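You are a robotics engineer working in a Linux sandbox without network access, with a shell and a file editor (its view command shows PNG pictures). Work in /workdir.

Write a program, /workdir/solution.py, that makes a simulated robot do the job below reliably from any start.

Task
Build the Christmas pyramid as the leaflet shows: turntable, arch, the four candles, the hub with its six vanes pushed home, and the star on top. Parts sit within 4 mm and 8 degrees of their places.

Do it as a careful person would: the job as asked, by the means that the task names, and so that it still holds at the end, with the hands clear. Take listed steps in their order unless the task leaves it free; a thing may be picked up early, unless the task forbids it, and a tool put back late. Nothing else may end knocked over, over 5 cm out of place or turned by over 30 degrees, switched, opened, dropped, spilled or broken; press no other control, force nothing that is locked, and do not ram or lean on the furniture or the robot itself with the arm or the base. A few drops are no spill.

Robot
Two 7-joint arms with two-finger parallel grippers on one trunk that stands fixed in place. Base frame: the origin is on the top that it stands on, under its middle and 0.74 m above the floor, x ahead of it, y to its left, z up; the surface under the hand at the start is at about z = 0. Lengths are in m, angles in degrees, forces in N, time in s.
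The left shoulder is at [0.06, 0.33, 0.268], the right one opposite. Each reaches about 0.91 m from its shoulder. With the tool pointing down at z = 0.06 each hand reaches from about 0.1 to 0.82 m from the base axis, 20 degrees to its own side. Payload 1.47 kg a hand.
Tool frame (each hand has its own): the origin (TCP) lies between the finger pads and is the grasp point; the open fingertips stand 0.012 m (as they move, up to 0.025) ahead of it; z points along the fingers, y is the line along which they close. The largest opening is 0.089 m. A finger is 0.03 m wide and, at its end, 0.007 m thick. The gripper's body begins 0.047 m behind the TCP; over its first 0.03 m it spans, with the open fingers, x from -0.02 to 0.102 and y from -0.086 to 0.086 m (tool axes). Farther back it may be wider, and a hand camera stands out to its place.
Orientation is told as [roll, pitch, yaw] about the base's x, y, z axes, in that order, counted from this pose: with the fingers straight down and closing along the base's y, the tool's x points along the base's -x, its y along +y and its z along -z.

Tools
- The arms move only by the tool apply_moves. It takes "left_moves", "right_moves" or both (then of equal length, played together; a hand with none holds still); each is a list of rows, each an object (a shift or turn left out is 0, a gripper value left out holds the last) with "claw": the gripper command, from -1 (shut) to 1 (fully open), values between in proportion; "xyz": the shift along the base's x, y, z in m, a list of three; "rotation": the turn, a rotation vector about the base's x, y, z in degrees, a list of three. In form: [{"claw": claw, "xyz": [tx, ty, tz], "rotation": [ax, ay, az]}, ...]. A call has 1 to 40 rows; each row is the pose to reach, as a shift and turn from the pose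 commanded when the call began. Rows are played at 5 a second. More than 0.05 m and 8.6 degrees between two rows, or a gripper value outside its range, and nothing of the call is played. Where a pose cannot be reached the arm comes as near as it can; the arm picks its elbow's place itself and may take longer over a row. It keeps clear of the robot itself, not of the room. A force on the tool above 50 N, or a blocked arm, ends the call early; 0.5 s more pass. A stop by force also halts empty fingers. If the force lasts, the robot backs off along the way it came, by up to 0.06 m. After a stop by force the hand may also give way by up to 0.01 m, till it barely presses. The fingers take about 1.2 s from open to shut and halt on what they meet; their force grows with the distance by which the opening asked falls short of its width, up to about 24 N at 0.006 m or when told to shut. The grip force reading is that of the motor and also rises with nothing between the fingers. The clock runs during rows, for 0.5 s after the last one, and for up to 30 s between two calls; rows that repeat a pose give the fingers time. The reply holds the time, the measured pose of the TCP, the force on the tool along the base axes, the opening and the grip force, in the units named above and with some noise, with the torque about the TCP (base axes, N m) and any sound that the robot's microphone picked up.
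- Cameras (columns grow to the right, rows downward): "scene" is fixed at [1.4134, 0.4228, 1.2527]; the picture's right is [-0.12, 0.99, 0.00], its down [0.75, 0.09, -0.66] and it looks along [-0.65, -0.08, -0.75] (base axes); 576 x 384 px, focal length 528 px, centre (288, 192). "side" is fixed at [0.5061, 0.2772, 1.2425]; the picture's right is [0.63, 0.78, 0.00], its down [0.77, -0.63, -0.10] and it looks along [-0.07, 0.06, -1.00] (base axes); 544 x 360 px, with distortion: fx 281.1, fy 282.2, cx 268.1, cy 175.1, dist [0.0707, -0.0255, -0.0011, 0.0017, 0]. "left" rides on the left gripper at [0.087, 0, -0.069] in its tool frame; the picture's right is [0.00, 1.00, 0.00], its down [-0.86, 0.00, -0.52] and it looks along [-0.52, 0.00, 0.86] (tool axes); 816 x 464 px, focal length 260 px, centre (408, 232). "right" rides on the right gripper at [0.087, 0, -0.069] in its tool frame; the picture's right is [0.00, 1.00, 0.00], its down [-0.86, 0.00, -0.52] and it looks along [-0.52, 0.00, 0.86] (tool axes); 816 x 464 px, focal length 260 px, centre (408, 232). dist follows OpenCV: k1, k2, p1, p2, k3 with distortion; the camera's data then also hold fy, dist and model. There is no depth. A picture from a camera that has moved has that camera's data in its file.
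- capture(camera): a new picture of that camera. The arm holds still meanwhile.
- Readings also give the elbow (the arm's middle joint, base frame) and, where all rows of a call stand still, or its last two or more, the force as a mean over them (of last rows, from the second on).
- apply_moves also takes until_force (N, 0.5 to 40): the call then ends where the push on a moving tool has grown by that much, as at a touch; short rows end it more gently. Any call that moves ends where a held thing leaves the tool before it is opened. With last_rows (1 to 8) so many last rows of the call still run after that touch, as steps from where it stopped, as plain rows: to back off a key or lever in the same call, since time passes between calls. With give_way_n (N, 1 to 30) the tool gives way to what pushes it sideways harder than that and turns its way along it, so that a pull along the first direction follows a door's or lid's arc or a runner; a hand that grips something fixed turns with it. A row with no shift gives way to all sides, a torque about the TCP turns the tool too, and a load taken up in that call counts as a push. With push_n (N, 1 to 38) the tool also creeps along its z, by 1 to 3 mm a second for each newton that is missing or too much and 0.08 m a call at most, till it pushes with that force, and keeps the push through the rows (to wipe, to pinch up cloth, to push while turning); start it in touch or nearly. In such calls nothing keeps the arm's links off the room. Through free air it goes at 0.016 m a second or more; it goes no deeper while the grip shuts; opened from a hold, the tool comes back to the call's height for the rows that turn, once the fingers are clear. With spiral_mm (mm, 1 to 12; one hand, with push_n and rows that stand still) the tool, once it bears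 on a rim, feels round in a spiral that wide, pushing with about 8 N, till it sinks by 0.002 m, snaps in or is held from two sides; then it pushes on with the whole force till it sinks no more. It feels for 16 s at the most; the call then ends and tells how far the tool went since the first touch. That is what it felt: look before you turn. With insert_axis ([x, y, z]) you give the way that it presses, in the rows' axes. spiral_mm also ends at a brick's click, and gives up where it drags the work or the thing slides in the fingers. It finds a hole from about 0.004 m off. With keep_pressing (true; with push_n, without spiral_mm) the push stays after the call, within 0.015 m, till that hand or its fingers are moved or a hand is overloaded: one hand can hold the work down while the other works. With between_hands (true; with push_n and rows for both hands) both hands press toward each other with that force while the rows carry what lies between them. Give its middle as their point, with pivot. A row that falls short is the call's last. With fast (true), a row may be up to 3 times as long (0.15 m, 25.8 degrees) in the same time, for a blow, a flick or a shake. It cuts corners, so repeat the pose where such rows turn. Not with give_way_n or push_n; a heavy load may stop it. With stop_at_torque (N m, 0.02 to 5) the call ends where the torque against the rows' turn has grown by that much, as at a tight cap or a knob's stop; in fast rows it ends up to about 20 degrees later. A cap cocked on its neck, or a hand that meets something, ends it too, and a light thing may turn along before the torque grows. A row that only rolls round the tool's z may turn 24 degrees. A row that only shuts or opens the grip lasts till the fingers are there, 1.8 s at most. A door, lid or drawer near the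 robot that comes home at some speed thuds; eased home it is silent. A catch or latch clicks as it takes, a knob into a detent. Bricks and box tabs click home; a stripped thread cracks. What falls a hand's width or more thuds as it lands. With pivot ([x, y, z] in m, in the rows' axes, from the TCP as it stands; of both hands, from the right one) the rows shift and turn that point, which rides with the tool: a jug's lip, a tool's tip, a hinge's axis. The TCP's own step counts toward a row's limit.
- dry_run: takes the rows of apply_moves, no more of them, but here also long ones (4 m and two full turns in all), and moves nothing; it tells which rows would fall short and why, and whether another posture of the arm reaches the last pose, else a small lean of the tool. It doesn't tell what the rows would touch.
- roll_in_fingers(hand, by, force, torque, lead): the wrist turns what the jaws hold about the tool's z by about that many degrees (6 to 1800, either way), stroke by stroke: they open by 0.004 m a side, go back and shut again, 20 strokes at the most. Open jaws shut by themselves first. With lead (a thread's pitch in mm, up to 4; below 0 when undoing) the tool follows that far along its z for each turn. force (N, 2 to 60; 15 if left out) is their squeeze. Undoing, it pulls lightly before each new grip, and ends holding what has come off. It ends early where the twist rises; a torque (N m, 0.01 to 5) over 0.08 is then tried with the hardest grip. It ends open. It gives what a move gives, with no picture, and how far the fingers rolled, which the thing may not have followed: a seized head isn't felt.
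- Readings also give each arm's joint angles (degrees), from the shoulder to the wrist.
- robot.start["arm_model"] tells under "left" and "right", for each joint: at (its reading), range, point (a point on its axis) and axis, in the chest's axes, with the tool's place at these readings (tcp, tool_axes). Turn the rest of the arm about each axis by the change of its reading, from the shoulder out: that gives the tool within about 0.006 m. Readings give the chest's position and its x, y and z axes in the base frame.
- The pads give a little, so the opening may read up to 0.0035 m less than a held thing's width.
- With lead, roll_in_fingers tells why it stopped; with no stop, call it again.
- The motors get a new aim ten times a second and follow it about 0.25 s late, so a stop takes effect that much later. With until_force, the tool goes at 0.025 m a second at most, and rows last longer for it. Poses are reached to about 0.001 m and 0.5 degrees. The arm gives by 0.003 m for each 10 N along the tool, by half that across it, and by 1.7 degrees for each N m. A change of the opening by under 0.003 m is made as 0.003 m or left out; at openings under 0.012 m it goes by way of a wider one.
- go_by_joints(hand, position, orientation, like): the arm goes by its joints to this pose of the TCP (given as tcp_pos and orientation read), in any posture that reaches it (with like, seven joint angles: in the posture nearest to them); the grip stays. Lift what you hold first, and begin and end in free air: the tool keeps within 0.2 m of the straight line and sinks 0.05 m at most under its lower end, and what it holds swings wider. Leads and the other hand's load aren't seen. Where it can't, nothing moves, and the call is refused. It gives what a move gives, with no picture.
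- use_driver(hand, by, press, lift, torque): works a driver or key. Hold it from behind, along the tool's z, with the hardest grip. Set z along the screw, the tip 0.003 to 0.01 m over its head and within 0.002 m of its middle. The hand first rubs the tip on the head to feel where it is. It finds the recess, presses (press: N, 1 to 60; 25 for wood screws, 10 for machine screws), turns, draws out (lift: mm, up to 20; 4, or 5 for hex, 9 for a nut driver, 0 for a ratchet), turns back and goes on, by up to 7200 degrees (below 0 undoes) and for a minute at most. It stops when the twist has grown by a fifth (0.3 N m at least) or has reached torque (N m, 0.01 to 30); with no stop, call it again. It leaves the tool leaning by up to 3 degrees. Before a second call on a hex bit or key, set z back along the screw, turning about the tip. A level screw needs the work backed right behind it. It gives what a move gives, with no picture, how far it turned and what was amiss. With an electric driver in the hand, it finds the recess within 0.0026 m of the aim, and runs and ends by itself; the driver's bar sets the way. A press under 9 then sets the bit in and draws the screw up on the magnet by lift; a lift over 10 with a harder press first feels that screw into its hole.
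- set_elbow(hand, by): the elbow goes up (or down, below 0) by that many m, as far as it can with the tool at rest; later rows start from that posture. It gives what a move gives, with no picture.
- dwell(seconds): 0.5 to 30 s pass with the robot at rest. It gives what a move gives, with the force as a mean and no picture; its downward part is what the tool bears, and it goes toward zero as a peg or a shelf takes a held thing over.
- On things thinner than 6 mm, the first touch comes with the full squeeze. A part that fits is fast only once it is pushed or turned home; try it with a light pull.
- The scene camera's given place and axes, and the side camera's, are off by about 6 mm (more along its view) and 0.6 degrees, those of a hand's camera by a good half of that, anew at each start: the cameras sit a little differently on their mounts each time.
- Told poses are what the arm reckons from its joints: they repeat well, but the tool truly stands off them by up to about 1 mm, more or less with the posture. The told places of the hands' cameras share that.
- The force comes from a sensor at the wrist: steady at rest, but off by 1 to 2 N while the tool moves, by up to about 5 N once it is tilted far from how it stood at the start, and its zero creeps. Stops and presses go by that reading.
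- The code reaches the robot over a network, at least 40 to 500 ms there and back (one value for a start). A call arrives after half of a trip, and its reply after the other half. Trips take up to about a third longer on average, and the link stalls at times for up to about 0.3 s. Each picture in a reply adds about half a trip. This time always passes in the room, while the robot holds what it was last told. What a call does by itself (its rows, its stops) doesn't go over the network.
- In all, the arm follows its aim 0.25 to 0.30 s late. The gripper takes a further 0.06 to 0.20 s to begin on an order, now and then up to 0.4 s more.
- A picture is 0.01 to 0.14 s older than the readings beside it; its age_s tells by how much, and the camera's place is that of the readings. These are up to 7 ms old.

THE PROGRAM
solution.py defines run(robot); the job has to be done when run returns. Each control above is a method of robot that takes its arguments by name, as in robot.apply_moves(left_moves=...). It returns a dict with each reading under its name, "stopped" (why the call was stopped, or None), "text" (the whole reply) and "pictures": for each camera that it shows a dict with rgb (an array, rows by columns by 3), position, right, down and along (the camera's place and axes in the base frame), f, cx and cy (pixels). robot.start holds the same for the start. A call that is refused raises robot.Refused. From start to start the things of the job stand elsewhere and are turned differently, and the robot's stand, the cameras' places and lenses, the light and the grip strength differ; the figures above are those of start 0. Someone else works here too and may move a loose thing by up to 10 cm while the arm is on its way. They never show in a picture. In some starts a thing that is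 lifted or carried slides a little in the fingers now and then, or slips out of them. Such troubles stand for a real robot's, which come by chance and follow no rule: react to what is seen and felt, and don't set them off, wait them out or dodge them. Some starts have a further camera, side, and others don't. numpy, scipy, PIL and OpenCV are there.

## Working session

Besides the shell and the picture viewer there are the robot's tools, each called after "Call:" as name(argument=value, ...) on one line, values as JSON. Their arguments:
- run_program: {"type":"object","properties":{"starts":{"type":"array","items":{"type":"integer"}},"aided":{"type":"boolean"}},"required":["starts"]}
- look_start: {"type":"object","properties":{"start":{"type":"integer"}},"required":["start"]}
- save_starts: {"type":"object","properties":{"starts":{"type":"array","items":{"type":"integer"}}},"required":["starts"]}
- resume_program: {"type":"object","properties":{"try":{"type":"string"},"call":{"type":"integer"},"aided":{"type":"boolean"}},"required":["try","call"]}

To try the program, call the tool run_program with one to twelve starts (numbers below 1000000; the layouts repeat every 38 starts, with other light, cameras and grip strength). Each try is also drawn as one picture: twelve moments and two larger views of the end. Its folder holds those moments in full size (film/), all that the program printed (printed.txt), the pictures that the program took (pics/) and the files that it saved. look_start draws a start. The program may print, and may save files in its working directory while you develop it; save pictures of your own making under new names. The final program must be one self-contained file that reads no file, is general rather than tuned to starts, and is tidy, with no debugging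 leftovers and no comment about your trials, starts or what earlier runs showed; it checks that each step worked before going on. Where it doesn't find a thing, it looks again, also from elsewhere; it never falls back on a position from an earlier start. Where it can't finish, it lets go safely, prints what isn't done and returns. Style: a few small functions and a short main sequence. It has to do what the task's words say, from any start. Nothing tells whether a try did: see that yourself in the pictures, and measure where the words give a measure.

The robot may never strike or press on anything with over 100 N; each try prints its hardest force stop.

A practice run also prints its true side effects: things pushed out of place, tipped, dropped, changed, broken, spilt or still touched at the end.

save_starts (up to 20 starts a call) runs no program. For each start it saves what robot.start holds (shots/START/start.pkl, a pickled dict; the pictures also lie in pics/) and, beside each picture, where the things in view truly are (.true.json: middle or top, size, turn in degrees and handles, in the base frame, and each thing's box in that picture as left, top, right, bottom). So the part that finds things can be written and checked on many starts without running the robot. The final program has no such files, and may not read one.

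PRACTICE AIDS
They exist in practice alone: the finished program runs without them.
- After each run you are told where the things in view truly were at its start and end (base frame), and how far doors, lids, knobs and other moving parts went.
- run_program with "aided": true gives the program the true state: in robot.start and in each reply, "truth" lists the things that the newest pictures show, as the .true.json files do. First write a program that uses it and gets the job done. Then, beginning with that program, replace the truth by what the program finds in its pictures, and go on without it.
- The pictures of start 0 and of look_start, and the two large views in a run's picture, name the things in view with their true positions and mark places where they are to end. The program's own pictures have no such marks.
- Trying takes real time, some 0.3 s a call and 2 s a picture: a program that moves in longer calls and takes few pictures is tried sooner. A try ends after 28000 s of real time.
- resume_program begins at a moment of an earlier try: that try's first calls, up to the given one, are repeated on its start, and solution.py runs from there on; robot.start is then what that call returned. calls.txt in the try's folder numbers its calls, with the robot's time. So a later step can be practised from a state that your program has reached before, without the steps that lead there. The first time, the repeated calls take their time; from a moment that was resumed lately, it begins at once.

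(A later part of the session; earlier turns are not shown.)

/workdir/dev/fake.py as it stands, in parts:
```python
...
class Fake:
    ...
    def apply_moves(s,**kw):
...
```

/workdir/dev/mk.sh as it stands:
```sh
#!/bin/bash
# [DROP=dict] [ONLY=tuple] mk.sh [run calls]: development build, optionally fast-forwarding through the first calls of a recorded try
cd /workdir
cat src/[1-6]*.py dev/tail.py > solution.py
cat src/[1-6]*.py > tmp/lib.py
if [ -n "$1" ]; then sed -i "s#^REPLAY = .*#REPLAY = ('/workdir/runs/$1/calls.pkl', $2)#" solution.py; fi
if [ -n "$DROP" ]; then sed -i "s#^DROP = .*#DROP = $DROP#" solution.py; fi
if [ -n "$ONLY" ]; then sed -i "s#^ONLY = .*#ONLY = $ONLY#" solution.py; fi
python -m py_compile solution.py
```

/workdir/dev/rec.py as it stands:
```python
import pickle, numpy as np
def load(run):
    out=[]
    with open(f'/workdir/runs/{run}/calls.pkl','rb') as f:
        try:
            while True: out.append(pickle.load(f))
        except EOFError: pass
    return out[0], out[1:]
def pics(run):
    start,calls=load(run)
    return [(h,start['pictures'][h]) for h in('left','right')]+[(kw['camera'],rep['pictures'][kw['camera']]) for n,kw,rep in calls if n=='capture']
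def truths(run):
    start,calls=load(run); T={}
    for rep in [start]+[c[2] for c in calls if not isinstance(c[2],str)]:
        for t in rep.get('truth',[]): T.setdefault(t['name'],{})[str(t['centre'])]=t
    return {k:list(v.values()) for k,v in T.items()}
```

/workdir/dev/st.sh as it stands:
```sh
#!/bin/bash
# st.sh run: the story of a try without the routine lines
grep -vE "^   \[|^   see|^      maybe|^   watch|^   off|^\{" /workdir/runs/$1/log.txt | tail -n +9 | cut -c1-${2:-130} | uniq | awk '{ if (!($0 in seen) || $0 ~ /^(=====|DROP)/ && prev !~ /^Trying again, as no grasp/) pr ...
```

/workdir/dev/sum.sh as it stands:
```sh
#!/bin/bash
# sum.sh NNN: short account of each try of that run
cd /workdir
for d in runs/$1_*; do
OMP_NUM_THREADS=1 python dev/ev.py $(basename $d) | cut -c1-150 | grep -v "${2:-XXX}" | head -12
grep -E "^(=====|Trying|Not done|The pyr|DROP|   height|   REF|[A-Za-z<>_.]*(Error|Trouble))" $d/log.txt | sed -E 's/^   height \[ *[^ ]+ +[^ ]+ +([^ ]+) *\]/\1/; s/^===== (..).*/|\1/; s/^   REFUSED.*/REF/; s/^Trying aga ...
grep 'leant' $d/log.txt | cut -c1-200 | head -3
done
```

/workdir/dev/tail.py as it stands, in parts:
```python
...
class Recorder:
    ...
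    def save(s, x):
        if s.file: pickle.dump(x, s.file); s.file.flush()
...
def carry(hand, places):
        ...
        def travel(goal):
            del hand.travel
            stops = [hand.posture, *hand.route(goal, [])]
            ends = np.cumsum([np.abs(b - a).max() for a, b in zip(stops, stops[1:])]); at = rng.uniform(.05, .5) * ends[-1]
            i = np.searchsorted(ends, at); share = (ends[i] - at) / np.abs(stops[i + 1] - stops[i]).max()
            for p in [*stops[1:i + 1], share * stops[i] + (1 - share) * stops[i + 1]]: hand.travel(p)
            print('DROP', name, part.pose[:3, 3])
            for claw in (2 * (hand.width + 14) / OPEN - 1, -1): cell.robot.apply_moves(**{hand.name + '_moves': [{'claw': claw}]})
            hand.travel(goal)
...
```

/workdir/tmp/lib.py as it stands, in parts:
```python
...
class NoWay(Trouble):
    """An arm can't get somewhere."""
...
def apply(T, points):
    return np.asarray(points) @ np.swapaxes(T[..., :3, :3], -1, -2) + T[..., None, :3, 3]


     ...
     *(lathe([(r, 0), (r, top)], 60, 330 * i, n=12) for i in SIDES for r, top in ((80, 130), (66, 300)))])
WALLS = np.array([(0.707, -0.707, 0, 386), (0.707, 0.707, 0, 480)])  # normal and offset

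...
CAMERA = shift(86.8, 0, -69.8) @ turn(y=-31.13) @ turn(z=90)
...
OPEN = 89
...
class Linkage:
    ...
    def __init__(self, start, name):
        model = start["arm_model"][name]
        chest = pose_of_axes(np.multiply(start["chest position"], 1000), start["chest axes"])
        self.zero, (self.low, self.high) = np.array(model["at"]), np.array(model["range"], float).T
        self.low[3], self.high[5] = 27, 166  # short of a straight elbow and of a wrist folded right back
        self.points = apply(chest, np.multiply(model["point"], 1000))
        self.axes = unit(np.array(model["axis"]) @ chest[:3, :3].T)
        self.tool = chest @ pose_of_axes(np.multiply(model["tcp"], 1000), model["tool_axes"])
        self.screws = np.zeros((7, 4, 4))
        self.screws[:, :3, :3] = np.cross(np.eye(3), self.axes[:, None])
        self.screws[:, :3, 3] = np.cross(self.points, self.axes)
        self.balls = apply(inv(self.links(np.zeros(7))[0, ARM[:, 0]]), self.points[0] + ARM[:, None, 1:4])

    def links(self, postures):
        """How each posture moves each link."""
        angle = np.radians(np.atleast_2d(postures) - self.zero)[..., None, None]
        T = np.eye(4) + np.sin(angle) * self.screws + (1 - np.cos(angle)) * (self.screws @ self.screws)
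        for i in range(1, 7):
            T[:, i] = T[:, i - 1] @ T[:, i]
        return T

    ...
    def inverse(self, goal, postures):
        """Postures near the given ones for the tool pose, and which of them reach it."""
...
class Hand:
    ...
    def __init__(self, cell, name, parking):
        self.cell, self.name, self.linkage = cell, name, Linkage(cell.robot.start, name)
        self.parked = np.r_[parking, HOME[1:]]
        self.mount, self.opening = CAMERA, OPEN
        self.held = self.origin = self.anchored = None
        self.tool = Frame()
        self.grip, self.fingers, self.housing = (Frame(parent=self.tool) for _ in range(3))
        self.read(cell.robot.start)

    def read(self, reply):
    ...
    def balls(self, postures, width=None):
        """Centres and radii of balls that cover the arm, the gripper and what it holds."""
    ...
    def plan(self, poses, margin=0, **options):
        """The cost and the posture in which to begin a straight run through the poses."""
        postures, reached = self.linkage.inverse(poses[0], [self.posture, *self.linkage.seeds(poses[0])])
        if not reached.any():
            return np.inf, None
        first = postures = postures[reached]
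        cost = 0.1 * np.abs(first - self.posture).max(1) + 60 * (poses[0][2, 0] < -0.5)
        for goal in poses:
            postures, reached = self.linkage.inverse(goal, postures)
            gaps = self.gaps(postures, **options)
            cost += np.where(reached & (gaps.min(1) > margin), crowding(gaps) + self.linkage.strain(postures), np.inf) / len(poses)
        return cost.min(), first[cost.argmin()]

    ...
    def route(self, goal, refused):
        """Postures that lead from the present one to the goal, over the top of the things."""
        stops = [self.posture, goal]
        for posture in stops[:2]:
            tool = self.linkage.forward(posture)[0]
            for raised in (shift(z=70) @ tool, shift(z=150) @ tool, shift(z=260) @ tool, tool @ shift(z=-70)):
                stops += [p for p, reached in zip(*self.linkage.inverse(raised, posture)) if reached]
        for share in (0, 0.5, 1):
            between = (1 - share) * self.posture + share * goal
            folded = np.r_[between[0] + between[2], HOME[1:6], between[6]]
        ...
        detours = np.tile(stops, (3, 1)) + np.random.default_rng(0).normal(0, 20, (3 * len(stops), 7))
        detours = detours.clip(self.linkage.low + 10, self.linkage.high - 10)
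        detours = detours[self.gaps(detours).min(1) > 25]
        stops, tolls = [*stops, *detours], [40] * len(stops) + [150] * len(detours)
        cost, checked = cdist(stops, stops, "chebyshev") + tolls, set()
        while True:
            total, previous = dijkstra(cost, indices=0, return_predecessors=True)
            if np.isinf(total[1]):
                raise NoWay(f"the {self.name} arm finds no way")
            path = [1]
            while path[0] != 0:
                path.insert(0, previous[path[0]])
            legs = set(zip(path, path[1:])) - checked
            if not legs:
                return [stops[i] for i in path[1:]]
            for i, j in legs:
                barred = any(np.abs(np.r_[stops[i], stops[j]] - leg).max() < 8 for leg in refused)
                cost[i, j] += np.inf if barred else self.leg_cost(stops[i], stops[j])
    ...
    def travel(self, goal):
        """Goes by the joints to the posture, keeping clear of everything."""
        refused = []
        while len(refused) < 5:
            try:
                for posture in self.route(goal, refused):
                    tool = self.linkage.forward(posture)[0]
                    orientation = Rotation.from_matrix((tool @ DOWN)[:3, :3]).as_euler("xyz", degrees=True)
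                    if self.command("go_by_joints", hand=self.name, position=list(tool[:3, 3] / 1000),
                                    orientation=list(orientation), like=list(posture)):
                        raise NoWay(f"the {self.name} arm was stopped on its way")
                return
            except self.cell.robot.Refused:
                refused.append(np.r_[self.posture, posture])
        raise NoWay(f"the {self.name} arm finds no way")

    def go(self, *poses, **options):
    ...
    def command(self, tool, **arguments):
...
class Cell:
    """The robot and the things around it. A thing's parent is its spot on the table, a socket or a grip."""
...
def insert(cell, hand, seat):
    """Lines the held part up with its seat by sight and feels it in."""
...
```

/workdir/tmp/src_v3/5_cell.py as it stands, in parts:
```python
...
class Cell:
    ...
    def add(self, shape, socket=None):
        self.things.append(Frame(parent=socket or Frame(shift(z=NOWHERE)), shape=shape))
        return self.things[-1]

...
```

View /workdir/tmp/a.png

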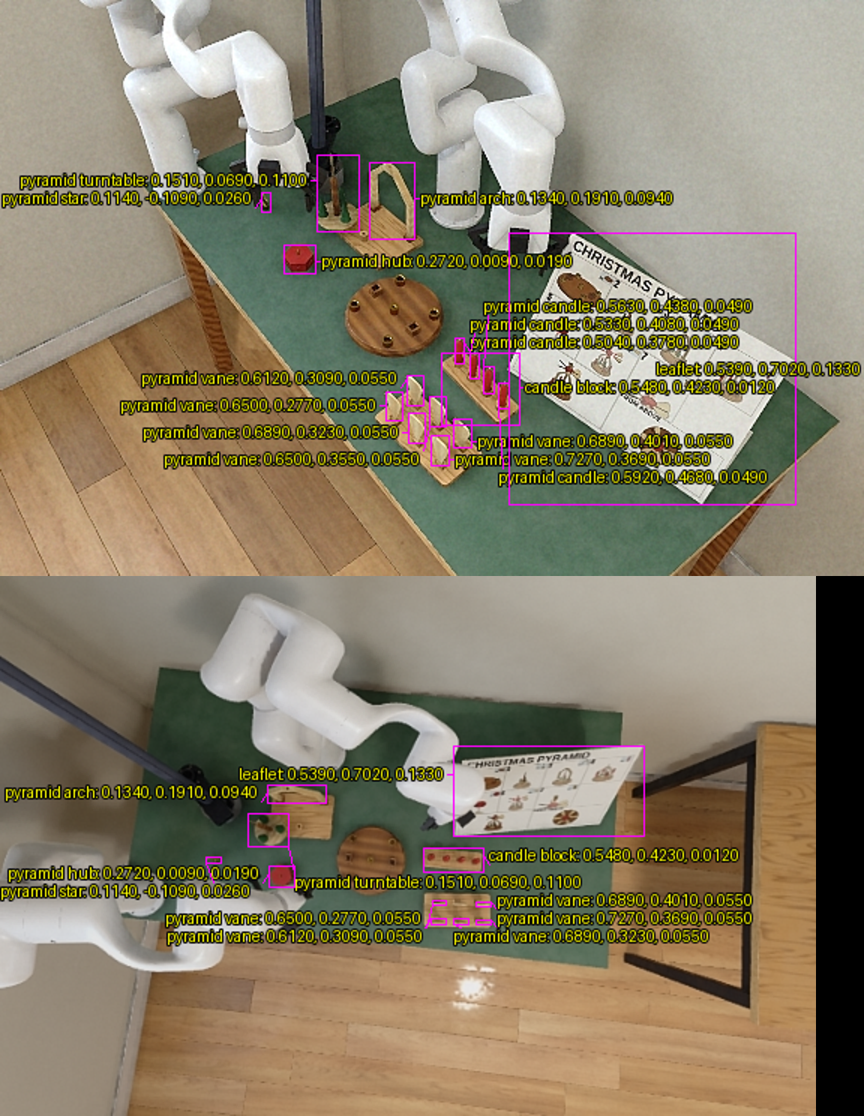

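```bash
cd /workdir; cat > tmp/r6.py <<'E'
import pickle,numpy as np,sys
sys.path.insert(0,'/workdir/dev'); sys.path.insert(0,'/workdir/tmp')
from rec import *; from lib import *
np.set_printoptions(precision=0,suppress=True,linewidth=220)
G=pickle.load(open('tmp/gos.pkl','rb'))
class R: pass
R.start=pickle.load(open('shots/0/start.pkl','rb')); cell=Cell(R); H={h.name:h for h in cell.hands}
rows=[];seen=set()
for g in G:
    h=H[g['h']]; k=(g['h'],g['got'] is None,tuple(np.round(g['like'][:4]/5)))
    if k in seen: continue
    seen.add(k)
    c,r=h.balls(g['like']); e=apply(h.linkage.links(g['like'])[0,2],[h.linkage.points[3]])[0]
    rows.append(((c[0,:,0]-r).min(),e,g))
for m,e,g in sorted(rows,key=lambda a:a[0])[:22]: print('REF' if g['got'] is None else 'ok ',g['run'][9:],g['h'][0],g['like'],round(m),'elbow',e)
E
python tmp/r6.py | cut -c1-170
```

```text
REF 238 l [ -27. -100.   30.  158.   34.  118.  -15.] -276 elbow [-193.  173.  264.]
REF 222 l [ -30. -102.   30.  158.   34.  120.   -4.] -270 elbow [-183.  159.  253.]
REF 238 l [-31. -89.  24. 146.  27. 120. -16.] -263 elbow [-181.  163.  321.]
REF 218 l [ -17.  -77.   20.  160.   32.  112. -141.] -262 elbow [-197.  230.  381.]
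ok  137 l [-14. -71.   8. 165.  24.  75. 121.] -254 elbow [-191.  260.  413.]
ok  238 l [-34. -78.  19. 130.  23. 125. -16.] -242 elbow [-158.  161.  379.]
ok  222 l [-38. -79.  19. 130.  23. 126.  -6.] -237 elbow [-150.  147.  372.]
ok  238 l [-47. -97.  16. 144.  55. 108.  56.] -235 elbow [-134.  105.  283.]
ok  202 l [-30. -66.  16. 134.  25.  94. 150.] -225 elbow [-148.  195.  432.]
REF 238 l [ -48. -110.   28.  156.   36.  131.   27.] -221 elbow [-118.   98.  211.]
ok  116 l [-14. -58.   3. 162.  19.  67. 117.] -220 elbow [-155.  275.  466.]
ok  114 l [-14. -59.   4. 166.  21.  63. 115.] -220 elbow [-155.  273.  465.]
ok  238 l [-35. -67.  17. 115.  21. 130. -14.] -219 elbow [-137.  175.  428.]
ok  205 l [-14. -58.   2. 161.  19.  67. 117.] -218 elbow [-153.  275.  468.]
ok  222 l [-37. -68.  17. 115.  21. 130.  -3.] -218 elbow [-134.  167.  424.]
ok  202 l [-14. -57.   3. 166.  21.  62. 114.] -216 elbow [-151.  273.  471.]
ok  238 l [-38. -68.  17. 115.  21. 131.  73.] -215 elbow [-129.  161.  424.]
REF 238 l [-51. -97.  22. 144.  29. 130.  26.] -215 elbow [-112.   88.  281.]
ok  232 l [-28. -60.  12. 160.  29.  73. 107.] -211 elbow [-136.  215.  461.]
ok  220 l [-31. -60.  15. 160.  32.  73. 105.] -206 elbow [-129.  202.  459.]
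ok  211 l [ -9. -54.  -0. 132.  14.  88. 133.] -204 elbow [-143.  298.  484.]
ok  219 l [-30. -59.  17. 165.  34.  69. 103.] -202 elbow [-128.  204.  461.]
```

```bash
cd /workdir; cp -r src tmp/src_v5; cat > tmp/e.py <<'E'
import sys; sys.path.insert(0,'/workdir/dev'); from ed import sub
sub(2,"WALLS = np.array([(0.707, -0.707, 0, 386), (0.707, 0.707, 0, 480)])  # normal and offset",
"WALLS = np.array([(0.707, -0.707, 0, 386), (0.707, 0.707, 0, 480), (1, 0, 0, 210)])  # the room's corner: normal, offset")
sub(4,"self.low[3], self.high[5] = 27, 166  # short of a straight elbow and of a wrist folded right back",
"self.low[1], self.low[3], self.high[5] = -100, 27, 166  # short of lying back, stretching and folding right up")
sub(4,"""        self.mount, self.opening = CAMERA, OPEN
""","""        self.mount, self.opening, self.shunned = CAMERA, OPEN, []
""")
sub(4,"""        for goal in poses:
            postures, reached = self.linkage.inverse(goal, postures)
""","""        cost += sum(200 * (np.abs(first - posture)[:, :6].max(1) < 12) for posture in self.shunned)
        for goal in poses:
            postures, reached = self.linkage.inverse(goal, postures)
""")
sub(4,"""        refused = []
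        while len(refused) < 5:
""","""        refused = []
        self.shunned.append(goal)
        while len(refused) < 5:
""")
sub(4,"""                        raise NoWay(f"the {self.name} arm was stopped on its way")
                return
""","""                        raise NoWay(f"the {self.name} arm was stopped on its way")
                return self.shunned.pop()
""")
E
cat tmp/e.py >/dev/null; grep -n "travel(" src/*.py
```

```text
src/4_motion.py:234:    def travel(self, goal):
src/4_motion.py:255:        self.travel(posture)
src/4_motion.py:260:            self.travel(np.r_[self.parked[:6], np.clip(self.posture[6], -120, 120)])
src/5_cell.py:202:                return np.isinf(cost) or other.travel(posture)
```

```bash
cd /workdir; cat > tmp/e.py <<'E'
import sys; sys.path.insert(0,'/workdir/dev'); from ed import sub
sub(2,"WALLS = np.array([(0.707, -0.707, 0, 386), (0.707, 0.707, 0, 480)])  # normal and offset",
"WALLS = np.array([(0.707, -0.707, 0, 386), (0.707, 0.707, 0, 480), (1, 0, 0, 210)])  # normal and offset")
sub(4,"self.low[3], self.high[5] = 27, 166  # short of a straight elbow and of a wrist folded right back",
"self.low[1], self.low[3], self.high[5] = -100, 27, 166  # short of lying back, stretching and folding right up")
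sub(4,"""        self.mount, self.opening = CAMERA, OPEN
""","""        self.mount, self.opening, self.shunned = CAMERA, OPEN, []
""")
sub(4,"""        for goal in poses:
            postures, reached = self.linkage.inverse(goal, postures)
""","""        cost += sum(200 * (np.abs(first - posture)[:, :6].max(1) < 12) for posture in self.shunned)
        for goal in poses:
            postures, reached = self.linkage.inverse(goal, postures)
""")
sub(4,'''        """Postures that lead from the present one to the goal, over the top of the things."""''',
'''        """Postures that lead from the present one to the goal, over the top of the things, if any do."""''')
sub(4,'''                raise NoWay(f"the {self.name} arm finds no way")
            path = [1]''','''                return []
            path = [1]''')
sub(4,'''        """Goes by the joints to the posture, keeping clear of everything."""
        refused = []
        while len(refused) < 5:
            try:
                for posture in self.route(goal, refused):
''','''        """Goes by the joints to the posture, keeping clear of everything. If it can't, that posture is shunned."""
        refused = []
        while len(refused) < 5 and (postures := self.route(goal, refused)):
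            try:
                for posture in postures:
''')
sub(4,'''                refused.append(np.r_[self.posture, posture])
''','''                refused.append(np.r_[self.posture, posture])
        self.shunned.append(goal)
''')
E
python tmp/e.py; dev/mk.sh; export OMP_NUM_THREADS=1; (python dev/fake.py $(seq 0 18) > tmp/f1.txt 2>&1 &  python dev/fake.py $(seq 19 37) > tmp/f2.txt 2>&1; wait); cat tmp/f1.txt tmp/f2.txt | sed -E 's/ caL[0-9]+( |$)/ c\1/g; s/ vaL/ v/g' | cut -c1-200
```

```text
0 19s sim 611 n 286 tuR19 arL132 c caL55 c caL86 huL47 v129 v115 v106 v147 v111 v100 stL53 W 203 []  
1 17s sim 598 n 282 tuR19 arL83 c caL51 c caL84 huL47 v125 v112 v103 v128 v121 v98 stL53 W 203 []  
2 17s sim 601 n 288 tuL20 arR49 c caL54 c caL87 huL47 v108 v97 v86 v108 v95 v83 stL51 W 240 []  
3 20s sim 605 n 286 tuR19 arL133 c caL55 c caL81 huL49 v126 v112 v105 v127 v108 v96 stL50 W 203 []  
4 18s sim 598 n 280 tuR19 arR44 c caL52 c caL82 huL47 v109 v98 v112 v99 v92 v92 stL51 W 223 []  
5 20s sim 609 n 290 tuL25 arL86 c caL68 c caL100 huL47 v132/10 v111 v97 v137/20 v119 v92 stL56 W 203 []  
6 18s sim 603 n 284 tuR19 arR45 c caL54 c caL87 huL46 v132/10 v113 v104 v126/10 v107 v95 stL49 W 223 []  
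7 18s sim 599 n 283 tuR19 arL78 c caL52 c caL86 huL47 v129 v111 v112 v123 v107 v97 stL52 W 203 []  
8 19s sim 615 n 286 tuR19 arL90 c caL70 c caL104 huL47 v126 v103 v93 v124 v94 v88 stL59 W 203 []  
9 18s sim 596 n 282 tuR18 arR59 c caL52 c caL84 huL47 v148 v112 v100 v139/10 v112 v95 stL53 W 223 []  
10 21s sim 609 n 284 tuL99/10 arR62 c caL68 c caL101 huL47 v115 v110 v108 v106 v98 v95 stL52 W 228 []  
11 19s sim 593 n 279 tuL21 arL70 c caL52 c caL82 huL47 v113 v104 v114 v112 v97 v91 stL59 W 202 []  
12 19s sim 599 n 285 tuR18 arR49 c caL68 c caL104 huL48 v125 v110 v98 v133 v111 v96 stR83/10 W 224 []  
13 18s sim 607 n 290 tuL25 arR50 c caL52 c caL84 huL47 v137 v106 v94 v148/10 v105 v87 stR62/10 W 240 []  
14 22s sim 609 n 284 tuL89 arR56 c caL54 c caL87 huL47 v119 v110 v122/10 v111 v103 v106 stL54 W 240 []  
15 21s sim 605 n 283 tuL65 arL67 c caL51 c caL83 huL47 v115 v104 v94 v117 v102 v91 stL51 W 216 []  
16 22s sim 606 n 283 tuR19 arR71 c caL52 c caL81 huL47 v144 v119 v104 v150/30 v133/10 v104 stL50 W 224 []  
17 20s sim 604 n 286 tuL25 arL83 c caL50 c caL83 huL52 v123 v109 v100 v123 v118 v95 stR101/40 W 203 []  
18 21s sim 601 n 282 tuL83/10 arL52 c caL51 c caL83 huL47 v132/10 v113 v103 v127/10 v111 v95 stL54 W 203 []  
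19 18s sim 601 n 283 tuR18 arL100 c caL52 c caL82 huL47 v109 v98 v104 v106 v93 v89 stL50 W 203 []  
20 19s sim 613 n 286 tuL94 arL56 c caL65 c caL104 huL47 v120 v109 v133 v116 v106 v96 stL61 W 216 []  
21 19s sim 602 n 282 tuR18 arL129 c caL53 c caL80 huL48 v109 v99 v99 v107 v95 v84 stL56 W 203 []  
22 19s sim 607 n 284 tuL73 arL48 c caL55 c caL81 huL47 v120 v105 v97 v113 v97 v92 stL59 W 203 []  
23 21s sim 612 n 288 tuL106 arR50 c caL51 c caL107 huL48 v122 v106 v98 v133 v103 v92 stR46 W 268 []  
24 21s sim 626 n 298 tuL86 arR63 c caL66 c caL100 huL47 v117 v103 v97 v114 v98 v89 stL150 W 228 []  
25 18s sim 599 n 282 tuR18 arR46 c caL50 c caL83 huL47 v134 v118 v115 v144 v111 v104 stL51 W 223 []  
26 21s sim 610 n 284 tuL98 arL55 c caL51 c caL82 huL46 v125 v110 v104 v128 v105 v96 stL51 W 203 []  
27 17s sim 596 n 281 tuR21 arR50 c caL51 c caL83 huL48 v140 v114 v104 v128/10 v110 v97 stL56 W 223 []  
28 21s sim 605 n 283 tuR19 arL108/10 c caL53 c caL85 huL57 v137/10 v118 v110 v130/10 v112 v103 stR141/20 W 213 []  
29 21s sim 608 n 289 tuR19 arL94 c caL51 c caL82 huL46 v119 v102 v89 v118/10 v99 v84 stR70/10 W 203 []  
30 20s sim 618 n 293 tuR18 arR45 c caL67 c caL102 huL51 v121 v109 v142/10 v111 v100 v92 stL50 W 223 []  
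31 20s sim 615 n 287 tuR18 arR43 c caL51 c caL83 huL47 v146 v126 v120 v148/10 v119 v108 stL295/20* W 223 []  
32 21s sim 603 n 284 tuL108/10 arL56 c caL52 c caL84 huL47 v118 v110 v111 v114 v101 v94 stL52 W 203 []  
33 19s sim 586 n 279 tuR24 arR44 c caL52 c caL83 huL47 v115 v104 v91 v123 v105 v87 stL50 W 223 []  
34 23s sim 626 n 284 tuL104 arL52 c caL54 c caL82 huL47 v156/10 v119 v117 v131 v110 v104 stL54 W 216 []  
35 22s sim 621 n 292 tuR19 arL125 c caL51 c caL93 huL67 v148 v109 v99 v139/20 v112 v91 stL50 W 203 []  
36 21s sim 610 n 288 tuR18 arL91 c caL55 c caL82 huL47 v142/10 v122 v111 v132/10 v112 v103 stL52 W 203 []  
37 20s sim 605 n 286 tuR19 arL129 c caL68 c caL101 huL46 v117 v108 v91 v133 v103 v87 stL55 W 203 []  
```

```bash
cd /workdir; python - <<'E'
s=open('dev/tail.py').read()
s=s.replace("for claw in (2 * (hand.width + 14) / OPEN - 1, -1): cell.robot.apply_moves(**{hand.name + '_moves': [{'claw': claw}]})",
"cell.robot.apply_moves(**{hand.name + '_moves': [{'claw': 2 * (hand.width + 14) / OPEN - 1}]}); hand.command('apply_moves', **{hand.name + '_moves': [{'claw': -1}]})")
open('dev/tail.py','w').write(s)
E
dev/mk.sh; cat dev/finds.py; ls cases | head -50
```

```text
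# finds.py [-v] [-n views] case...: runs the present finder on stored cases
import sys,pickle,io,contextlib,time,os; sys.path.insert(0,'/workdir/tmp')
import lib; from lib import *
np.set_printoptions(precision=1, suppress=True, linewidth=200)
lib.report=lambda *a:0
class R: start=pickle.load(open('/workdir/shots/0/start.pkl','rb'))
def load_case(path):
    c=pickle.load(open(path,'rb')); cell=Cell(R); cell.table=c['table']
    for t,(T,h) in list(zip(cell.things,c['things']))[1:]:
        if h is None: t.parent=Frame(shift(*T[:2,3],T[2,3] if T[2,3]<-999 else 0)); t.local=inv(t.parent.pose)@T
    for t,(T,h) in list(zip(cell.things,c['things']))[1:]:
        if h is not None:
            S=[s for s in cell.homes.get(t.shape,[])+cell.seats[t.shape] if s.holder is cell.things[h]]
            t.parent=min(S,key=lambda s:norm((s.pose-T)[:3,3])); t.local=inv(t.parent.pose)@T
    views=[]
    for pic,cam,parts in c['views']:
        v=View(pic,CAMERA,[Frame(T,shape=Shape(s)) for T,s in parts]); v.camera.local=cam; v.mount=inv(v.tool)@cam; views.append(v)
    return cell,cell.things[c['lost']],views,c
if __name__=='__main__':
  args=[a for a in sys.argv[1:] if a!='-v']
  for path in args:
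    cell,thing,views,c=load_case(path); true=np.array(c['true'][0]['centre'])*1000 if c['true'] else np.zeros(3); res=[]
    for n in [*range(9 if c['upright'] else 4,len(views),4),len(views)]:
        t=time.time()
        with contextlib.redirect_stdout(sys.stdout if '-v' in sys.argv else (out:=io.StringIO())): ok=cell.find(thing,views[:n],c['upright'])
        res.append(f"{n}:{time.time()-t:.0f}s")
        if ok: res.append(f"err {apply(thing.pose,[thing.shape.centre])[0]-true} tilt {tilt_of(thing.pose):.0f} support {support(views[:n],[thing],cell.things):.2f}"); break
    print(os.path.basename(path)[:-4],true,c['true'] and c['true'][0]['tilt'],*res,'' if ok else 'NOT FOUND',flush=True)
029_start233_09_vane.pkl
029_start233_10_vane.pkl
029_start233_11_vane.pkl
029_start233_12_vane.pkl
029_start234_09_vane.pkl
029_start235_09_vane.pkl
029_start235_10_vane.pkl
029_start235_11_vane.pkl
029_start235_12_vane.pkl
030_start236_08_star.pkl
030_start236_09_turntable.pkl
030_start237_09_turntable.pkl
030_start238_09_turntable.pkl
030_start239_09_turntable.pkl
030_start239_10_arch.pkl
030_start239_11_candle.pkl
```

Call:
run_program(starts=[137,214,219,230,238,31], aided=true)

```text
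start 137: the program ran to its end; ended at 1141 s after 526 calls; force stops 0; side effects: none; picture: runs/031_start137/film.png
truly, at the start (base frame, m): pyramid turntable middle [0.123, 0.189, 0.098], turned 58.0 degrees; pyramid arch middle [0.141, 0.071, 0.094], turned 45.0 degrees; pyramid hub middle [0.392, -0.016, 0.019], turned 22.0 degrees; pyramid star middle [0.29, 0.005, 0.026], turned -144.0 degrees; pyramid vane middle [0.612, 0.213, 0.055], turned -54.0 degrees; pyramid vane middle [0.66, 0.248, 0.055], turned -54.0 degrees; pyramid vane middle [0.709, 0.283, 0.055], turned -54.0 degrees; pyramid vane middle [0.582, 0.253, 0.055], turned -54.0 degrees; pyramid vane middle [0.631, 0.288, 0.055], turned -54.0 degrees; pyramid vane middle [0.679, 0.324, 0.055], turned -54.0 degrees; pyramid candle middle [0.529, 0.379, 0.049], turned 44.0 degrees; pyramid candle middle [0.559, 0.409, 0.049], turned 44.0 degrees; pyramid candle middle [0.589, 0.438, 0.049], turned 44.0 degrees; pyramid candle middle [0.619, 0.468, 0.049], turned 44.0 degrees; leaflet middle [0.367, 0.516, 0.133], turned 46.0 degrees; candle block middle [0.574, 0.423, 0.012], turned 44.0 degrees
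truly, at the end (base frame, m): pyramid turntable middle [0.364, 0.201, 0.12], turned 167.0 degrees; pyramid arch middle [0.364, 0.201, 0.102], turned -135.0 degrees; pyramid hub middle [0.364, 0.201, 0.217], turned 145.0 degrees; pyramid star middle [0.29, 0.005, 0.026], turned -144.0 degrees; pyramid vane middle [0.313, 0.178, 0.212], turned -156.0 degrees; pyramid vane middle [0.359, 0.145, 0.211], turned -96.0 degrees; pyramid vane middle [0.41, 0.169, 0.211], turned -36.0 degrees; pyramid vane middle [0.415, 0.225, 0.212], turned 24.0 degrees; pyramid vane middle [0.596, 0.317, 0.002], turned -161.0 degrees; pyramid vane middle [0.318, 0.234, 0.212], turned 144.0 degrees; pyramid candle middle [0.283, 0.201, 0.057], turned 45.0 degrees; pyramid candle middle [0.364, 0.283, 0.057], turned 165.0 degrees; pyramid candle middle [0.445, 0.201, 0.057], turned -15.0 degrees; pyramid candle middle [0.364, 0.12, 0.057], turned -45.0 degrees; leaflet middle [0.367, 0.516, 0.133], turned 46.0 degrees

start 214: the program ran to its end; ended at 734 s after 425 calls; force stops 0; side effects: none; picture: runs/031_start214/film.png
truly, at the start (base frame, m): pyramid turntable middle [0.116, 0.175, 0.098], turned 52.0 degrees; pyramid arch middle [0.235, 0.109, 0.094], turned 43.0 degrees; pyramid hub middle [0.363, -0.049, 0.019], turned 33.0 degrees; pyramid star middle [0.057, 0.07, 0.026], turned 91.0 degrees; pyramid vane middle [0.65, 0.28, 0.055], turned -43.0 degrees; pyramid vane middle [0.691, 0.323, 0.055], turned -43.0 degrees; pyramid vane middle [0.733, 0.367, 0.055], turned -43.0 degrees; pyramid vane middle [0.614, 0.314, 0.055], turned -43.0 degrees; pyramid vane middle [0.655, 0.358, 0.055], turned -43.0 degrees; pyramid vane middle [0.696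, 0.401, 0.055], turned -43.0 degrees; pyramid candle middle [0.471, 0.373, 0.049], turned 67.0 degrees; pyramid candle middle [0.488, 0.411, 0.049], turned 67.0 degrees; pyramid candle middle [0.504, 0.45, 0.049], turned 67.0 degrees; pyramid candle middle [0.521, 0.489, 0.049], turned 67.0 degrees; leaflet middle [0.41, 0.723, 0.133], turned 34.0 degrees; candle block middle [0.496, 0.431, 0.012], turned 67.0 degrees
truly, at the end (base frame, m): pyramid turntable middle [0.4, 0.237, 0.12], turned 136.0 degrees; pyramid arch middle [0.4, 0.237, 0.102], turned 45.0 degrees; pyramid hub middle [0.4, 0.237, 0.217], turned 31.0 degrees; pyramid star middle [0.401, 0.237, 0.25], turned -149.0 degrees; pyramid vane middle [0.4, 0.293, 0.212], turned 90.0 degrees; pyramid vane middle [0.351, 0.265, 0.212], turned 150.0 degrees; pyramid vane middle [0.352, 0.209, 0.212], turned -150.0 degrees; pyramid vane middle [0.401, 0.181, 0.212], turned -90.0 degrees; pyramid vane middle [0.449, 0.21, 0.212], turned -30.0 degrees; pyramid vane middle [0.448, 0.266, 0.212], turned 30.0 degrees; pyramid candle middle [0.318, 0.237, 0.057], turned 75.0 degrees; pyramid candle middle [0.4, 0.318, 0.057], turned -75.0 degrees; pyramid candle middle [0.481, 0.237, 0.057], turned -15.0 degrees; pyramid candle middle [0.399, 0.156, 0.057], turned -45.0 degrees; leaflet middle [0.41, 0.723, 0.133], turned 34.0 degrees; candle block middle [0.495, 0.431, 0.012], turned 67.0 degrees

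start 219: the program ran to its end; ended at 931 s after 441 calls; force stops 0; side effects: none; picture: runs/031_start219/film.png
truly, at the start (base frame, m): pyramid turntable middle [0.191, 0.102, 0.11], turned 105.0 degrees; pyramid arch middle [0.103, 0.152, 0.094], turned 39.0 degrees; pyramid hub middle [0.372, 0.018, 0.019], turned 44.0 degrees; pyramid star middle [0.548, 0.192, 0.026], turned 100.0 degrees; pyramid vane middle [0.607, 0.307, 0.055], turned -39.0 degrees; pyramid vane middle [0.646, 0.353, 0.055], turned -39.0 degrees; pyramid vane middle [0.684, 0.4, 0.055], turned -39.0 degrees; pyramid vane middle [0.569, 0.339, 0.055], turned -39.0 degrees; pyramid vane middle [0.607, 0.385, 0.055], turned -39.0 degrees; pyramid vane middle [0.645, 0.431, 0.055], turned -39.0 degrees; pyramid candle middle [0.486, 0.385, 0.049], turned 44.0 degrees; pyramid candle middle [0.516, 0.414, 0.049], turned 44.0 degrees; pyramid candle middle [0.546, 0.444, 0.049], turned 44.0 degrees; pyramid candle middle [0.576, 0.473, 0.049], turned 44.0 degrees; leaflet middle [0.552, 0.678, 0.133], turned 44.0 degrees; candle block middle [0.531, 0.429, 0.012], turned 44.0 degrees
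truly, at the end (base frame, m): pyramid turntable middle [0.399, 0.237, 0.12], turned 144.0 degrees; pyramid arch middle [0.398, 0.237, 0.102], turned 45.0 degrees; pyramid hub middle [0.399, 0.237, 0.217], turned 56.0 degrees; pyramid star middle [0.399, 0.237, 0.25], turned 115.0 degrees; pyramid vane middle [0.43, 0.284, 0.212], turned 56.0 degrees; pyramid vane middle [0.374, 0.288, 0.212], turned 116.0 degrees; pyramid vane middle [0.343, 0.241, 0.212], turned 176.0 degrees; pyramid vane middle [0.367, 0.19, 0.212], turned -124.0 degrees; pyramid vane middle [0.423, 0.186, 0.212], turned -64.0 degrees; pyramid vane middle [0.455, 0.233, 0.212], turned -4.0 degrees; pyramid candle middle [0.399, 0.155, 0.057], turned 145.0 degrees; pyramid candle middle [0.48, 0.236, 0.057], turned -15.0 degrees; pyramid candle middle [0.399, 0.318, 0.057], turned 166.0 degrees; pyramid candle middle [0.318, 0.237, 0.057], turned 45.0 degrees; leaflet middle [0.552, 0.678, 0.133], turned 44.0 degrees; candle block middle [0.531, 0.429, 0.012], turned 45.0 degrees

start 230: the program ran to its end; ended at 732 s after 414 calls; force stops 0; side effects: none; picture: runs/031_start230/film.png
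truly, at the start (base frame, m): pyramid turntable middle [0.554, 0.129, 0.098], turned -54.0 degrees; pyramid arch middle [0.141, 0.098, 0.094], turned 53.0 degrees; pyramid hub middle [0.412, 0.026, 0.019], turned 29.0 degrees; pyramid star middle [0.236, -0.185, 0.026], turned 44.0 degrees; pyramid vane middle [0.679, 0.304, 0.055], turned -19.0 degrees; pyramid vane middle [0.699, 0.361, 0.055], turned -19.0 degrees; pyramid vane middle [0.719, 0.417, 0.055], turned -19.0 degrees; pyramid vane middle [0.632, 0.321, 0.055], turned -19.0 degrees; pyramid vane middle [0.652, 0.377, 0.055], turned -19.0 degrees; pyramid vane middle [0.672, 0.434, 0.055], turned -19.0 degrees; pyramid candle middle [0.496, 0.397, 0.049], turned 45.0 degrees; pyramid candle middle [0.526, 0.427, 0.049], turned 45.0 degrees; pyramid candle middle [0.555, 0.456, 0.049], turned 45.0 degrees; pyramid candle middle [0.585, 0.486, 0.049], turned 45.0 degrees; candle block middle [0.54, 0.442, 0.012], turned 45.0 degrees; pyramid base middle [0.4, 0.237, 0.019], turned 45.0 degrees
truly, at the end (base frame, m): pyramid turntable middle [0.4, 0.237, 0.12], turned -44.0 degrees; pyramid arch middle [0.4, 0.237, 0.102], turned 45.0 degrees; pyramid hub middle [0.4, 0.237, 0.217], turned 56.0 degrees; pyramid star middle [0.4, 0.237, 0.25], turned 116.0 degrees; pyramid vane middle [0.456, 0.233, 0.212], turned -4.0 degrees; pyramid vane middle [0.425, 0.186, 0.212], turned -64.0 degrees; pyramid vane middle [0.368, 0.19, 0.212], turned -124.0 degrees; pyramid vane middle [0.344, 0.241, 0.212], turned 176.0 degrees; pyramid vane middle [0.375, 0.288, 0.212], turned 116.0 degrees; pyramid vane middle [0.431, 0.284, 0.212], turned 56.0 degrees; pyramid candle middle [0.481, 0.237, 0.057], turned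 -45.0 degrees; pyramid candle middle [0.4, 0.156, 0.057], turned -15.0 degrees; pyramid candle middle [0.399, 0.318, 0.057], turned 165.0 degrees; pyramid candle middle [0.318, 0.237, 0.057], turned 15.0 degrees; leaflet middle [0.54, 0.681, 0.133], turned 53.0 degrees; candle block middle [0.54, 0.442, 0.012], turned 45.0 degrees

start 238: the program ran to its end; ended at 753 s after 417 calls; force stops 0; side effects: none; picture: runs/031_start238/film.png
truly, at the start (base frame, m): pyramid turntable middle [0.153, 0.219, 0.098], turned 59.0 degrees; pyramid arch middle [0.183, 0.118, 0.094], turned 44.0 degrees; pyramid hub middle [0.322, -0.014, 0.019], turned 64.0 degrees; pyramid star middle [0.254, -0.111, 0.026], turned 172.0 degrees; pyramid vane middle [0.637, 0.342, 0.055], turned -65.0 degrees; pyramid vane middle [0.691, 0.368, 0.055], turned -65.0 degrees; pyramid vane middle [0.746, 0.393, 0.055], turned -65.0 degrees; pyramid vane middle [0.616, 0.387, 0.055], turned -65.0 degrees; pyramid vane middle [0.67, 0.413, 0.055], turned -65.0 degrees; pyramid vane middle [0.724, 0.438, 0.055], turned -65.0 degrees; pyramid candle middle [0.49, 0.376, 0.049], turned 53.0 degrees; pyramid candle middle [0.515, 0.409, 0.049], turned 53.0 degrees; pyramid candle middle [0.541, 0.443, 0.049], turned 53.0 degrees; pyramid candle middle [0.566, 0.476, 0.049], turned 53.0 degrees; leaflet middle [0.466, 0.656, 0.133], turned 55.0 degrees; candle block middle [0.528, 0.426, 0.012], turned 53.0 degrees
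truly, at the end (base frame, m): pyramid turntable middle [0.4, 0.237, 0.12], turned 174.0 degrees; pyramid arch middle [0.4, 0.237, 0.102], turned 45.0 degrees; pyramid hub middle [0.4, 0.237, 0.217], turned 7.0 degrees; pyramid star middle [0.4, 0.237, 0.25], turned -174.0 degrees; pyramid vane middle [0.456, 0.243, 0.212], turned 6.0 degrees; pyramid vane middle [0.434, 0.192, 0.212], turned -54.0 degrees; pyramid vane middle [0.378, 0.185, 0.212], turned -114.0 degrees; pyramid vane middle [0.344, 0.231, 0.212], turned -174.0 degrees; pyramid vane middle [0.367, 0.282, 0.212], turned 126.0 degrees; pyramid vane middle [0.423, 0.289, 0.212], turned 66.0 degrees; pyramid candle middle [0.4, 0.318, 0.057], turned 105.0 degrees; pyramid candle middle [0.4, 0.156, 0.057], turned -78.0 degrees; pyramid candle middle [0.481, 0.237, 0.057], turned -15.0 degrees; pyramid candle middle [0.318, 0.237, 0.057], turned -165.0 degrees; leaflet middle [0.466, 0.656, 0.133], turned 55.0 degrees; candle block middle [0.528, 0.426, 0.012], turned 53.0 degrees

start 31: the program ran to its end; ended at 115 s after 60 calls; force stops 0; side effects: none; picture: runs/031_start31/film.png
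truly, at the start (base frame, m): pyramid turntable middle [0.207, -0.007, 0.11], turned 53.0 degrees; pyramid arch middle [0.188, 0.104, 0.094], turned 53.0 degrees; pyramid hub middle [0.437, 0.013, 0.019], turned 47.0 degrees; pyramid star middle [0.189, 0.322, 0.026], turned 60.0 degrees; pyramid vane middle [0.63, 0.223, 0.055], turned -52.0 degrees; pyramid vane middle [0.678, 0.26, 0.055], turned -52.0 degrees; pyramid vane middle [0.725, 0.297, 0.055], turned -52.0 degrees; pyramid vane middle [0.6, 0.263, 0.055], turned -52.0 degrees; pyramid vane middle [0.647, 0.3, 0.055], turned -52.0 degrees; pyramid vane middle [0.694, 0.337, 0.055], turned -52.0 degrees; pyramid candle middle [0.522, 0.44, 0.049], turned 63.0 degrees; pyramid candle middle [0.541, 0.477, 0.049], turned 63.0 degrees; pyramid candle middle [0.56, 0.515, 0.049], turned 63.0 degrees; pyramid candle middle [0.578, 0.553, 0.049], turned 63.0 degrees; leaflet middle [0.369, 0.578, 0.133], turned 48.0 degrees; candle block middle [0.55, 0.496, 0.012], turned 63.0 degrees
truly, at the end (base frame, m): pyramid turntable middle [0.207, -0.007, 0.11], turned 53.0 degrees; pyramid arch middle [0.188, 0.104, 0.094], turned 53.0 degrees; pyramid hub middle [0.437, 0.013, 0.019], turned 47.0 degrees; pyramid star middle [0.189, 0.322, 0.026], turned 60.0 degrees; pyramid vane middle [0.63, 0.223, 0.055], turned -52.0 degrees; pyramid vane middle [0.678, 0.26, 0.055], turned -52.0 degrees; pyramid vane middle [0.725, 0.297, 0.055], turned -52.0 degrees; pyramid vane middle [0.6, 0.263, 0.055], turned -52.0 degrees; pyramid vane middle [0.647, 0.3, 0.055], turned -52.0 degrees; pyramid vane middle [0.694, 0.337, 0.055], turned -52.0 degrees; pyramid candle middle [0.522, 0.44, 0.049], turned 63.0 degrees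; pyramid candle middle [0.541, 0.477, 0.049], turned 63.0 degrees; pyramid candle middle [0.56, 0.515, 0.049], turned 63.0 degrees; pyramid candle middle [0.578, 0.553, 0.049], turned 63.0 degrees; leaflet middle [0.369, 0.578, 0.133], turned 48.0 degrees; candle block middle [0.55, 0.496, 0.012], turned 63.0 degrees
```

```bash
cd /workdir; dev/sum.sh 031; echo; dev/st.sh 031_start31 200 | head -40; head -14 runs/031_start31/log.txt | cut -c1-150
```

```text
== 031_start137
  [56] right arch in hand [-0.8 -0.6 85.8] -> [-0.4 -0.4 95. ] tilt 0 apply_moves tcp [140.6  70.9 253. ]
  [248] left EMPTY at [628.9 290.1 128.1] apply_moves t 493.7
  [349] left vane in hand [-0.5  0.4 34.3] -> [ 0.4 -0.2 38.2] tilt 57 go_by_joints tcp [533.6 533.5 653.6]
  vane radii None
|tu 0.1 |ar 48.4 48.4 0.9 |ca 0.2 |ca 0.4 |ca -0.3 |ca -0.3 |hu -0.8 |va 1.2 |va !vane slipped out of the fingers. |va Trying again, as no grasp suits the vane. |va 0.9 |va 0.9 |va REF 1.2 |va 1.4 |va Trying again, as no grasp suits the vane. |va Trying again, as no grasp suits the vane. |va Trying again, as no grasp suits the vane. |va Trying again, as no grasp suits the vane. |va Trying again, as no grasp suits the vane. |va Trying again, as no grasp suits the vane. |va Trying again, as no grasp suits the vane. |va Trying again, as no grasp suits the vane. |va Trying again, as no grasp suits the vane. |va Trying again, as no grasp suits the vane. |va Trying again, as no grasp suits the vane. |va Trying again, as no grasp suits the vane. |va Trying again, as no grasp suits the vane. |va Trying again, as no grasp suits the vane. Not done, as too many things went wrong. Not in place: vane, star. 

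== 031_start214
  [251] left vane in hand [-0.2  0.5 34.1] -> [-0.5 -0.  40.9] tilt 132 go_by_joints tcp [347.1 442.  266.3]
  [313] left vane in hand [-0.9  0.4 33.5] -> [ 1.8 -0.  43.1] tilt 90 go_by_joints tcp [282.8 551.4 390.1]
  [345] left vane in hand [-1.8  0.5 33.8] -> [ 0.1 -0.  34.9] tilt 145 go_by_joints tcp [396.  368.9 213.7]
  [375] left vane in hand [ 0.2 -0.4 33.2] -> [ 1.9 -0.1 37.5] tilt 90 go_by_joints tcp [282.8 551.5 390.5]
  [402] left star in hand [ 0.1 -0.2 27.9] -> [-0.6  0.4 30.3] tilt 1 go_by_joints tcp [402.8 236.4 314.3]
  vane radii [56.  56.4 55.6 56.  55.9 56.1]
|tu -0.7 |ar 17.3 16.3 0.6 |ca 0.2 |ca -0.1 |ca -0.3 |ca -0.5 |hu -0.8 |va 1.1 |va 2.8 1.0 |va 1.3 |va 0.5 |va 1.3 |va 1.9 |st !left arm finds no way. |st 0.2 The pyramid is built. 

== 031_start219
  [54] left arch in hand [-1.  -0.4 86. ] -> [-0.9 -0.7 89.8] tilt 1 go_by_joints tcp [398.1 238.3 261.8]
  [77] left candle in hand [-0.9 -0.8 27. ] -> [-0.3  0.2 28.9] tilt 0 go_by_joints tcp [396.5 155.  382.9]
  [208] left vane in hand [ 0.1  0.1 33.3] -> [-0.3 -0.1 38.1] tilt 46 go_by_joints tcp [439.3 664.4 710.1]
  [239] left vane in hand [-0.4  0.2 34.4] -> [-0.9  0.7 40.3] tilt 90 apply_moves tcp [605.7 388.9 129.3]
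  [275] left vane in hand [-1.2 -0.3 34.5] -> [-7.4  0.2 34.3] tilt 144 apply_moves tcp [462.1 327.3 213.5]
  [305] left vane in hand [ 0.4 -0.  34.3] -> [-4.2  0.2 34.7] tilt 145 go_by_joints tcp [473.9 344.5 211.8]
  [392] left EMPTY at [547.3 193.   91.5] apply_moves t 809.1
  vane radii [56.3 56.8 56.1 56.9 56.4 56.1]
|tu 0.0 |ar 0.8 |ca 1.1 |ca 0.2 |ca 0.9 |ca 0.4 |hu -0.3 |va REF 2.4 0.8 |va REF 1.7 |va 1.7 |va REF 1.5 |va REF 1.7 |va 2.2 2.0 |st !star slipped out of the fingers. |st -0.2 The pyramid is built. 

== 031_start230
  [178] left hub in hand [-1.3  0.4  7.4] -> [-0.8  0.  12.9] tilt 0 go_by_joints tcp [402.1 148.8 290.9]
  [241] right hub in hand [-0.2 -0.2 25.5] -> [-1.9  1.4 25.3] tilt 0 go_by_joints tcp [401.2 236.3 242.3]
  [241] left vane in hand [ 0.2  0.4 34.5] -> [ 0.3 -0.2 37.2] tilt 57 go_by_joints tcp [501.4 522.5 585.5]
  vane radii [56.1 56.8 56.9 56.1 56.8 56.3]
|tu -0.3 |ar 0.4 |ca 0.0 |ca 12.3 0.3 |ca -0.3 |ca -0.8 |hu -0.1 |va 1.0 |va REF 1.4 |va 0.2 |va -0.0 |va 0.1 |va 0.2 |st -0.5 The pyramid is built. 

== 031_start238
  vane radii [56.3 56.4 56.5 56.3 55.8 56.9]
|tu -0.0 |ar 0.2 |ca -0.2 |ca 0.7 |ca 0.3 |ca 0.0 |hu -0.4 |va 1.1 |va 1.2 |va REF 1.4 |va 1.3 |va 1.3 |va 1.3 |st -0.2 The pyramid is built. 

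== 031_start31
  vane radii None
Not done, as the leaflet is not to be seen. Not in place: turntable, arch, candle, candle, candle, candle, hub, vane, vane, vane, vane, vane, vane, star. 


   [1 2s/2.3] capture left
   [2 5s/2.5] go_by_j right t=2.3 [ 368.3 -385.9  391. ] [0.3, 0.2, -70.0] F [0.2, 0.1, 0.1] w 88.9 [  -8  -30   -2  118    0   92 -120] 
   [3 7s/2.2] go_by_j left t=4.2 [372.7 369.8 574. ] [10.6, -28.6, -23.6] F [-0.1, 0.1, 0.1] w 88.9 [-31 -40   7 102  18  89 139] 
   [4 9s/1.6] go_by_j left t=5.6 [450.5 400.1 319.8] [-0.3, 0.2, -9.8] F [0.1, 0.4, -0.1] w 88.9 [-45 -19  29 118   9  79 152] 
   [5 11s/2.1] capture left
   [6 14s/2.6] go_by_j left t=8.4 [480.  339.7 319.7] [0.0, 0.1, -100.2] F [0.2, 0.0, -0.2] w 88.9 [ -1 -12   0 114   0  77  79] 
   [7 15s/1.7] capture left
   [8 18s/2.6] go_by_j left t=11.1 [330.1 250.  319.5] [-0.1, 0.2, -170.2] F [0.0, 0.0, 0.1] w 88.9 [ -8 -41  17 135  11  85  14] 
   [9 20s/2.3] capture left
   [10 24s/3.4] go_by_j left t=14.3 [470.3 330.2 320.4] [0.1, -0.1, 100.0] F [0.1, -0.2, 0.2] w 88.9 [  0 -13   0 116   0  78 -80] 
   [11 26s/2.0] capture left
   [12 30s/3.9] capture right
   [13 33s/3.0] go_by_j left t=17.7 [318.5 510.  391.3] [0.0, -0.1, 135.0] F [0.1, 0.1, 0.0] w 88.9 [-33 -30  -1 118  -1  92 -79] 
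   [14 41s/7.8] go_by_j right t=23.6 [400.   40.  320.1] [0.1, 0.0, 100.2] F [0.2, -0.2, -0.4] w 88.9 [ 48   5  -1  96   0  79 127] 
```

```bash
cd /workdir; grep -E "^find|maybe" runs/031_start31/log.txt | cut -c1-150; python - <<'E'
import sys; sys.path.insert(0,'dev')
from rec import *; from PIL import Image
P=pics('031_start31')[2:11]
im=Image.new('RGB',(816*3//2+0,464*3//2))
for i,(h,p) in enumerate(P): im.paste(Image.fromarray(np.asarray(p['rgb'])).resize((408,232)),((i%3)*408,(i//3)*232))
im.save('tmp/a.png')
E
```

```text
find base [400.11 237.23  -0.17] -134.9 2067 9
find leaflet [    0.     0. -9999.] 0.0 0 9
find leaflet [    0.     0. -9999.] 0.0 0 13
find leaflet [    0.     0. -9999.] 0.0 0 17
find leaflet [    0.     0. -9999.] 0.0 0 21
find leaflet [    0.     0. -9999.] 0.0 0 25
```

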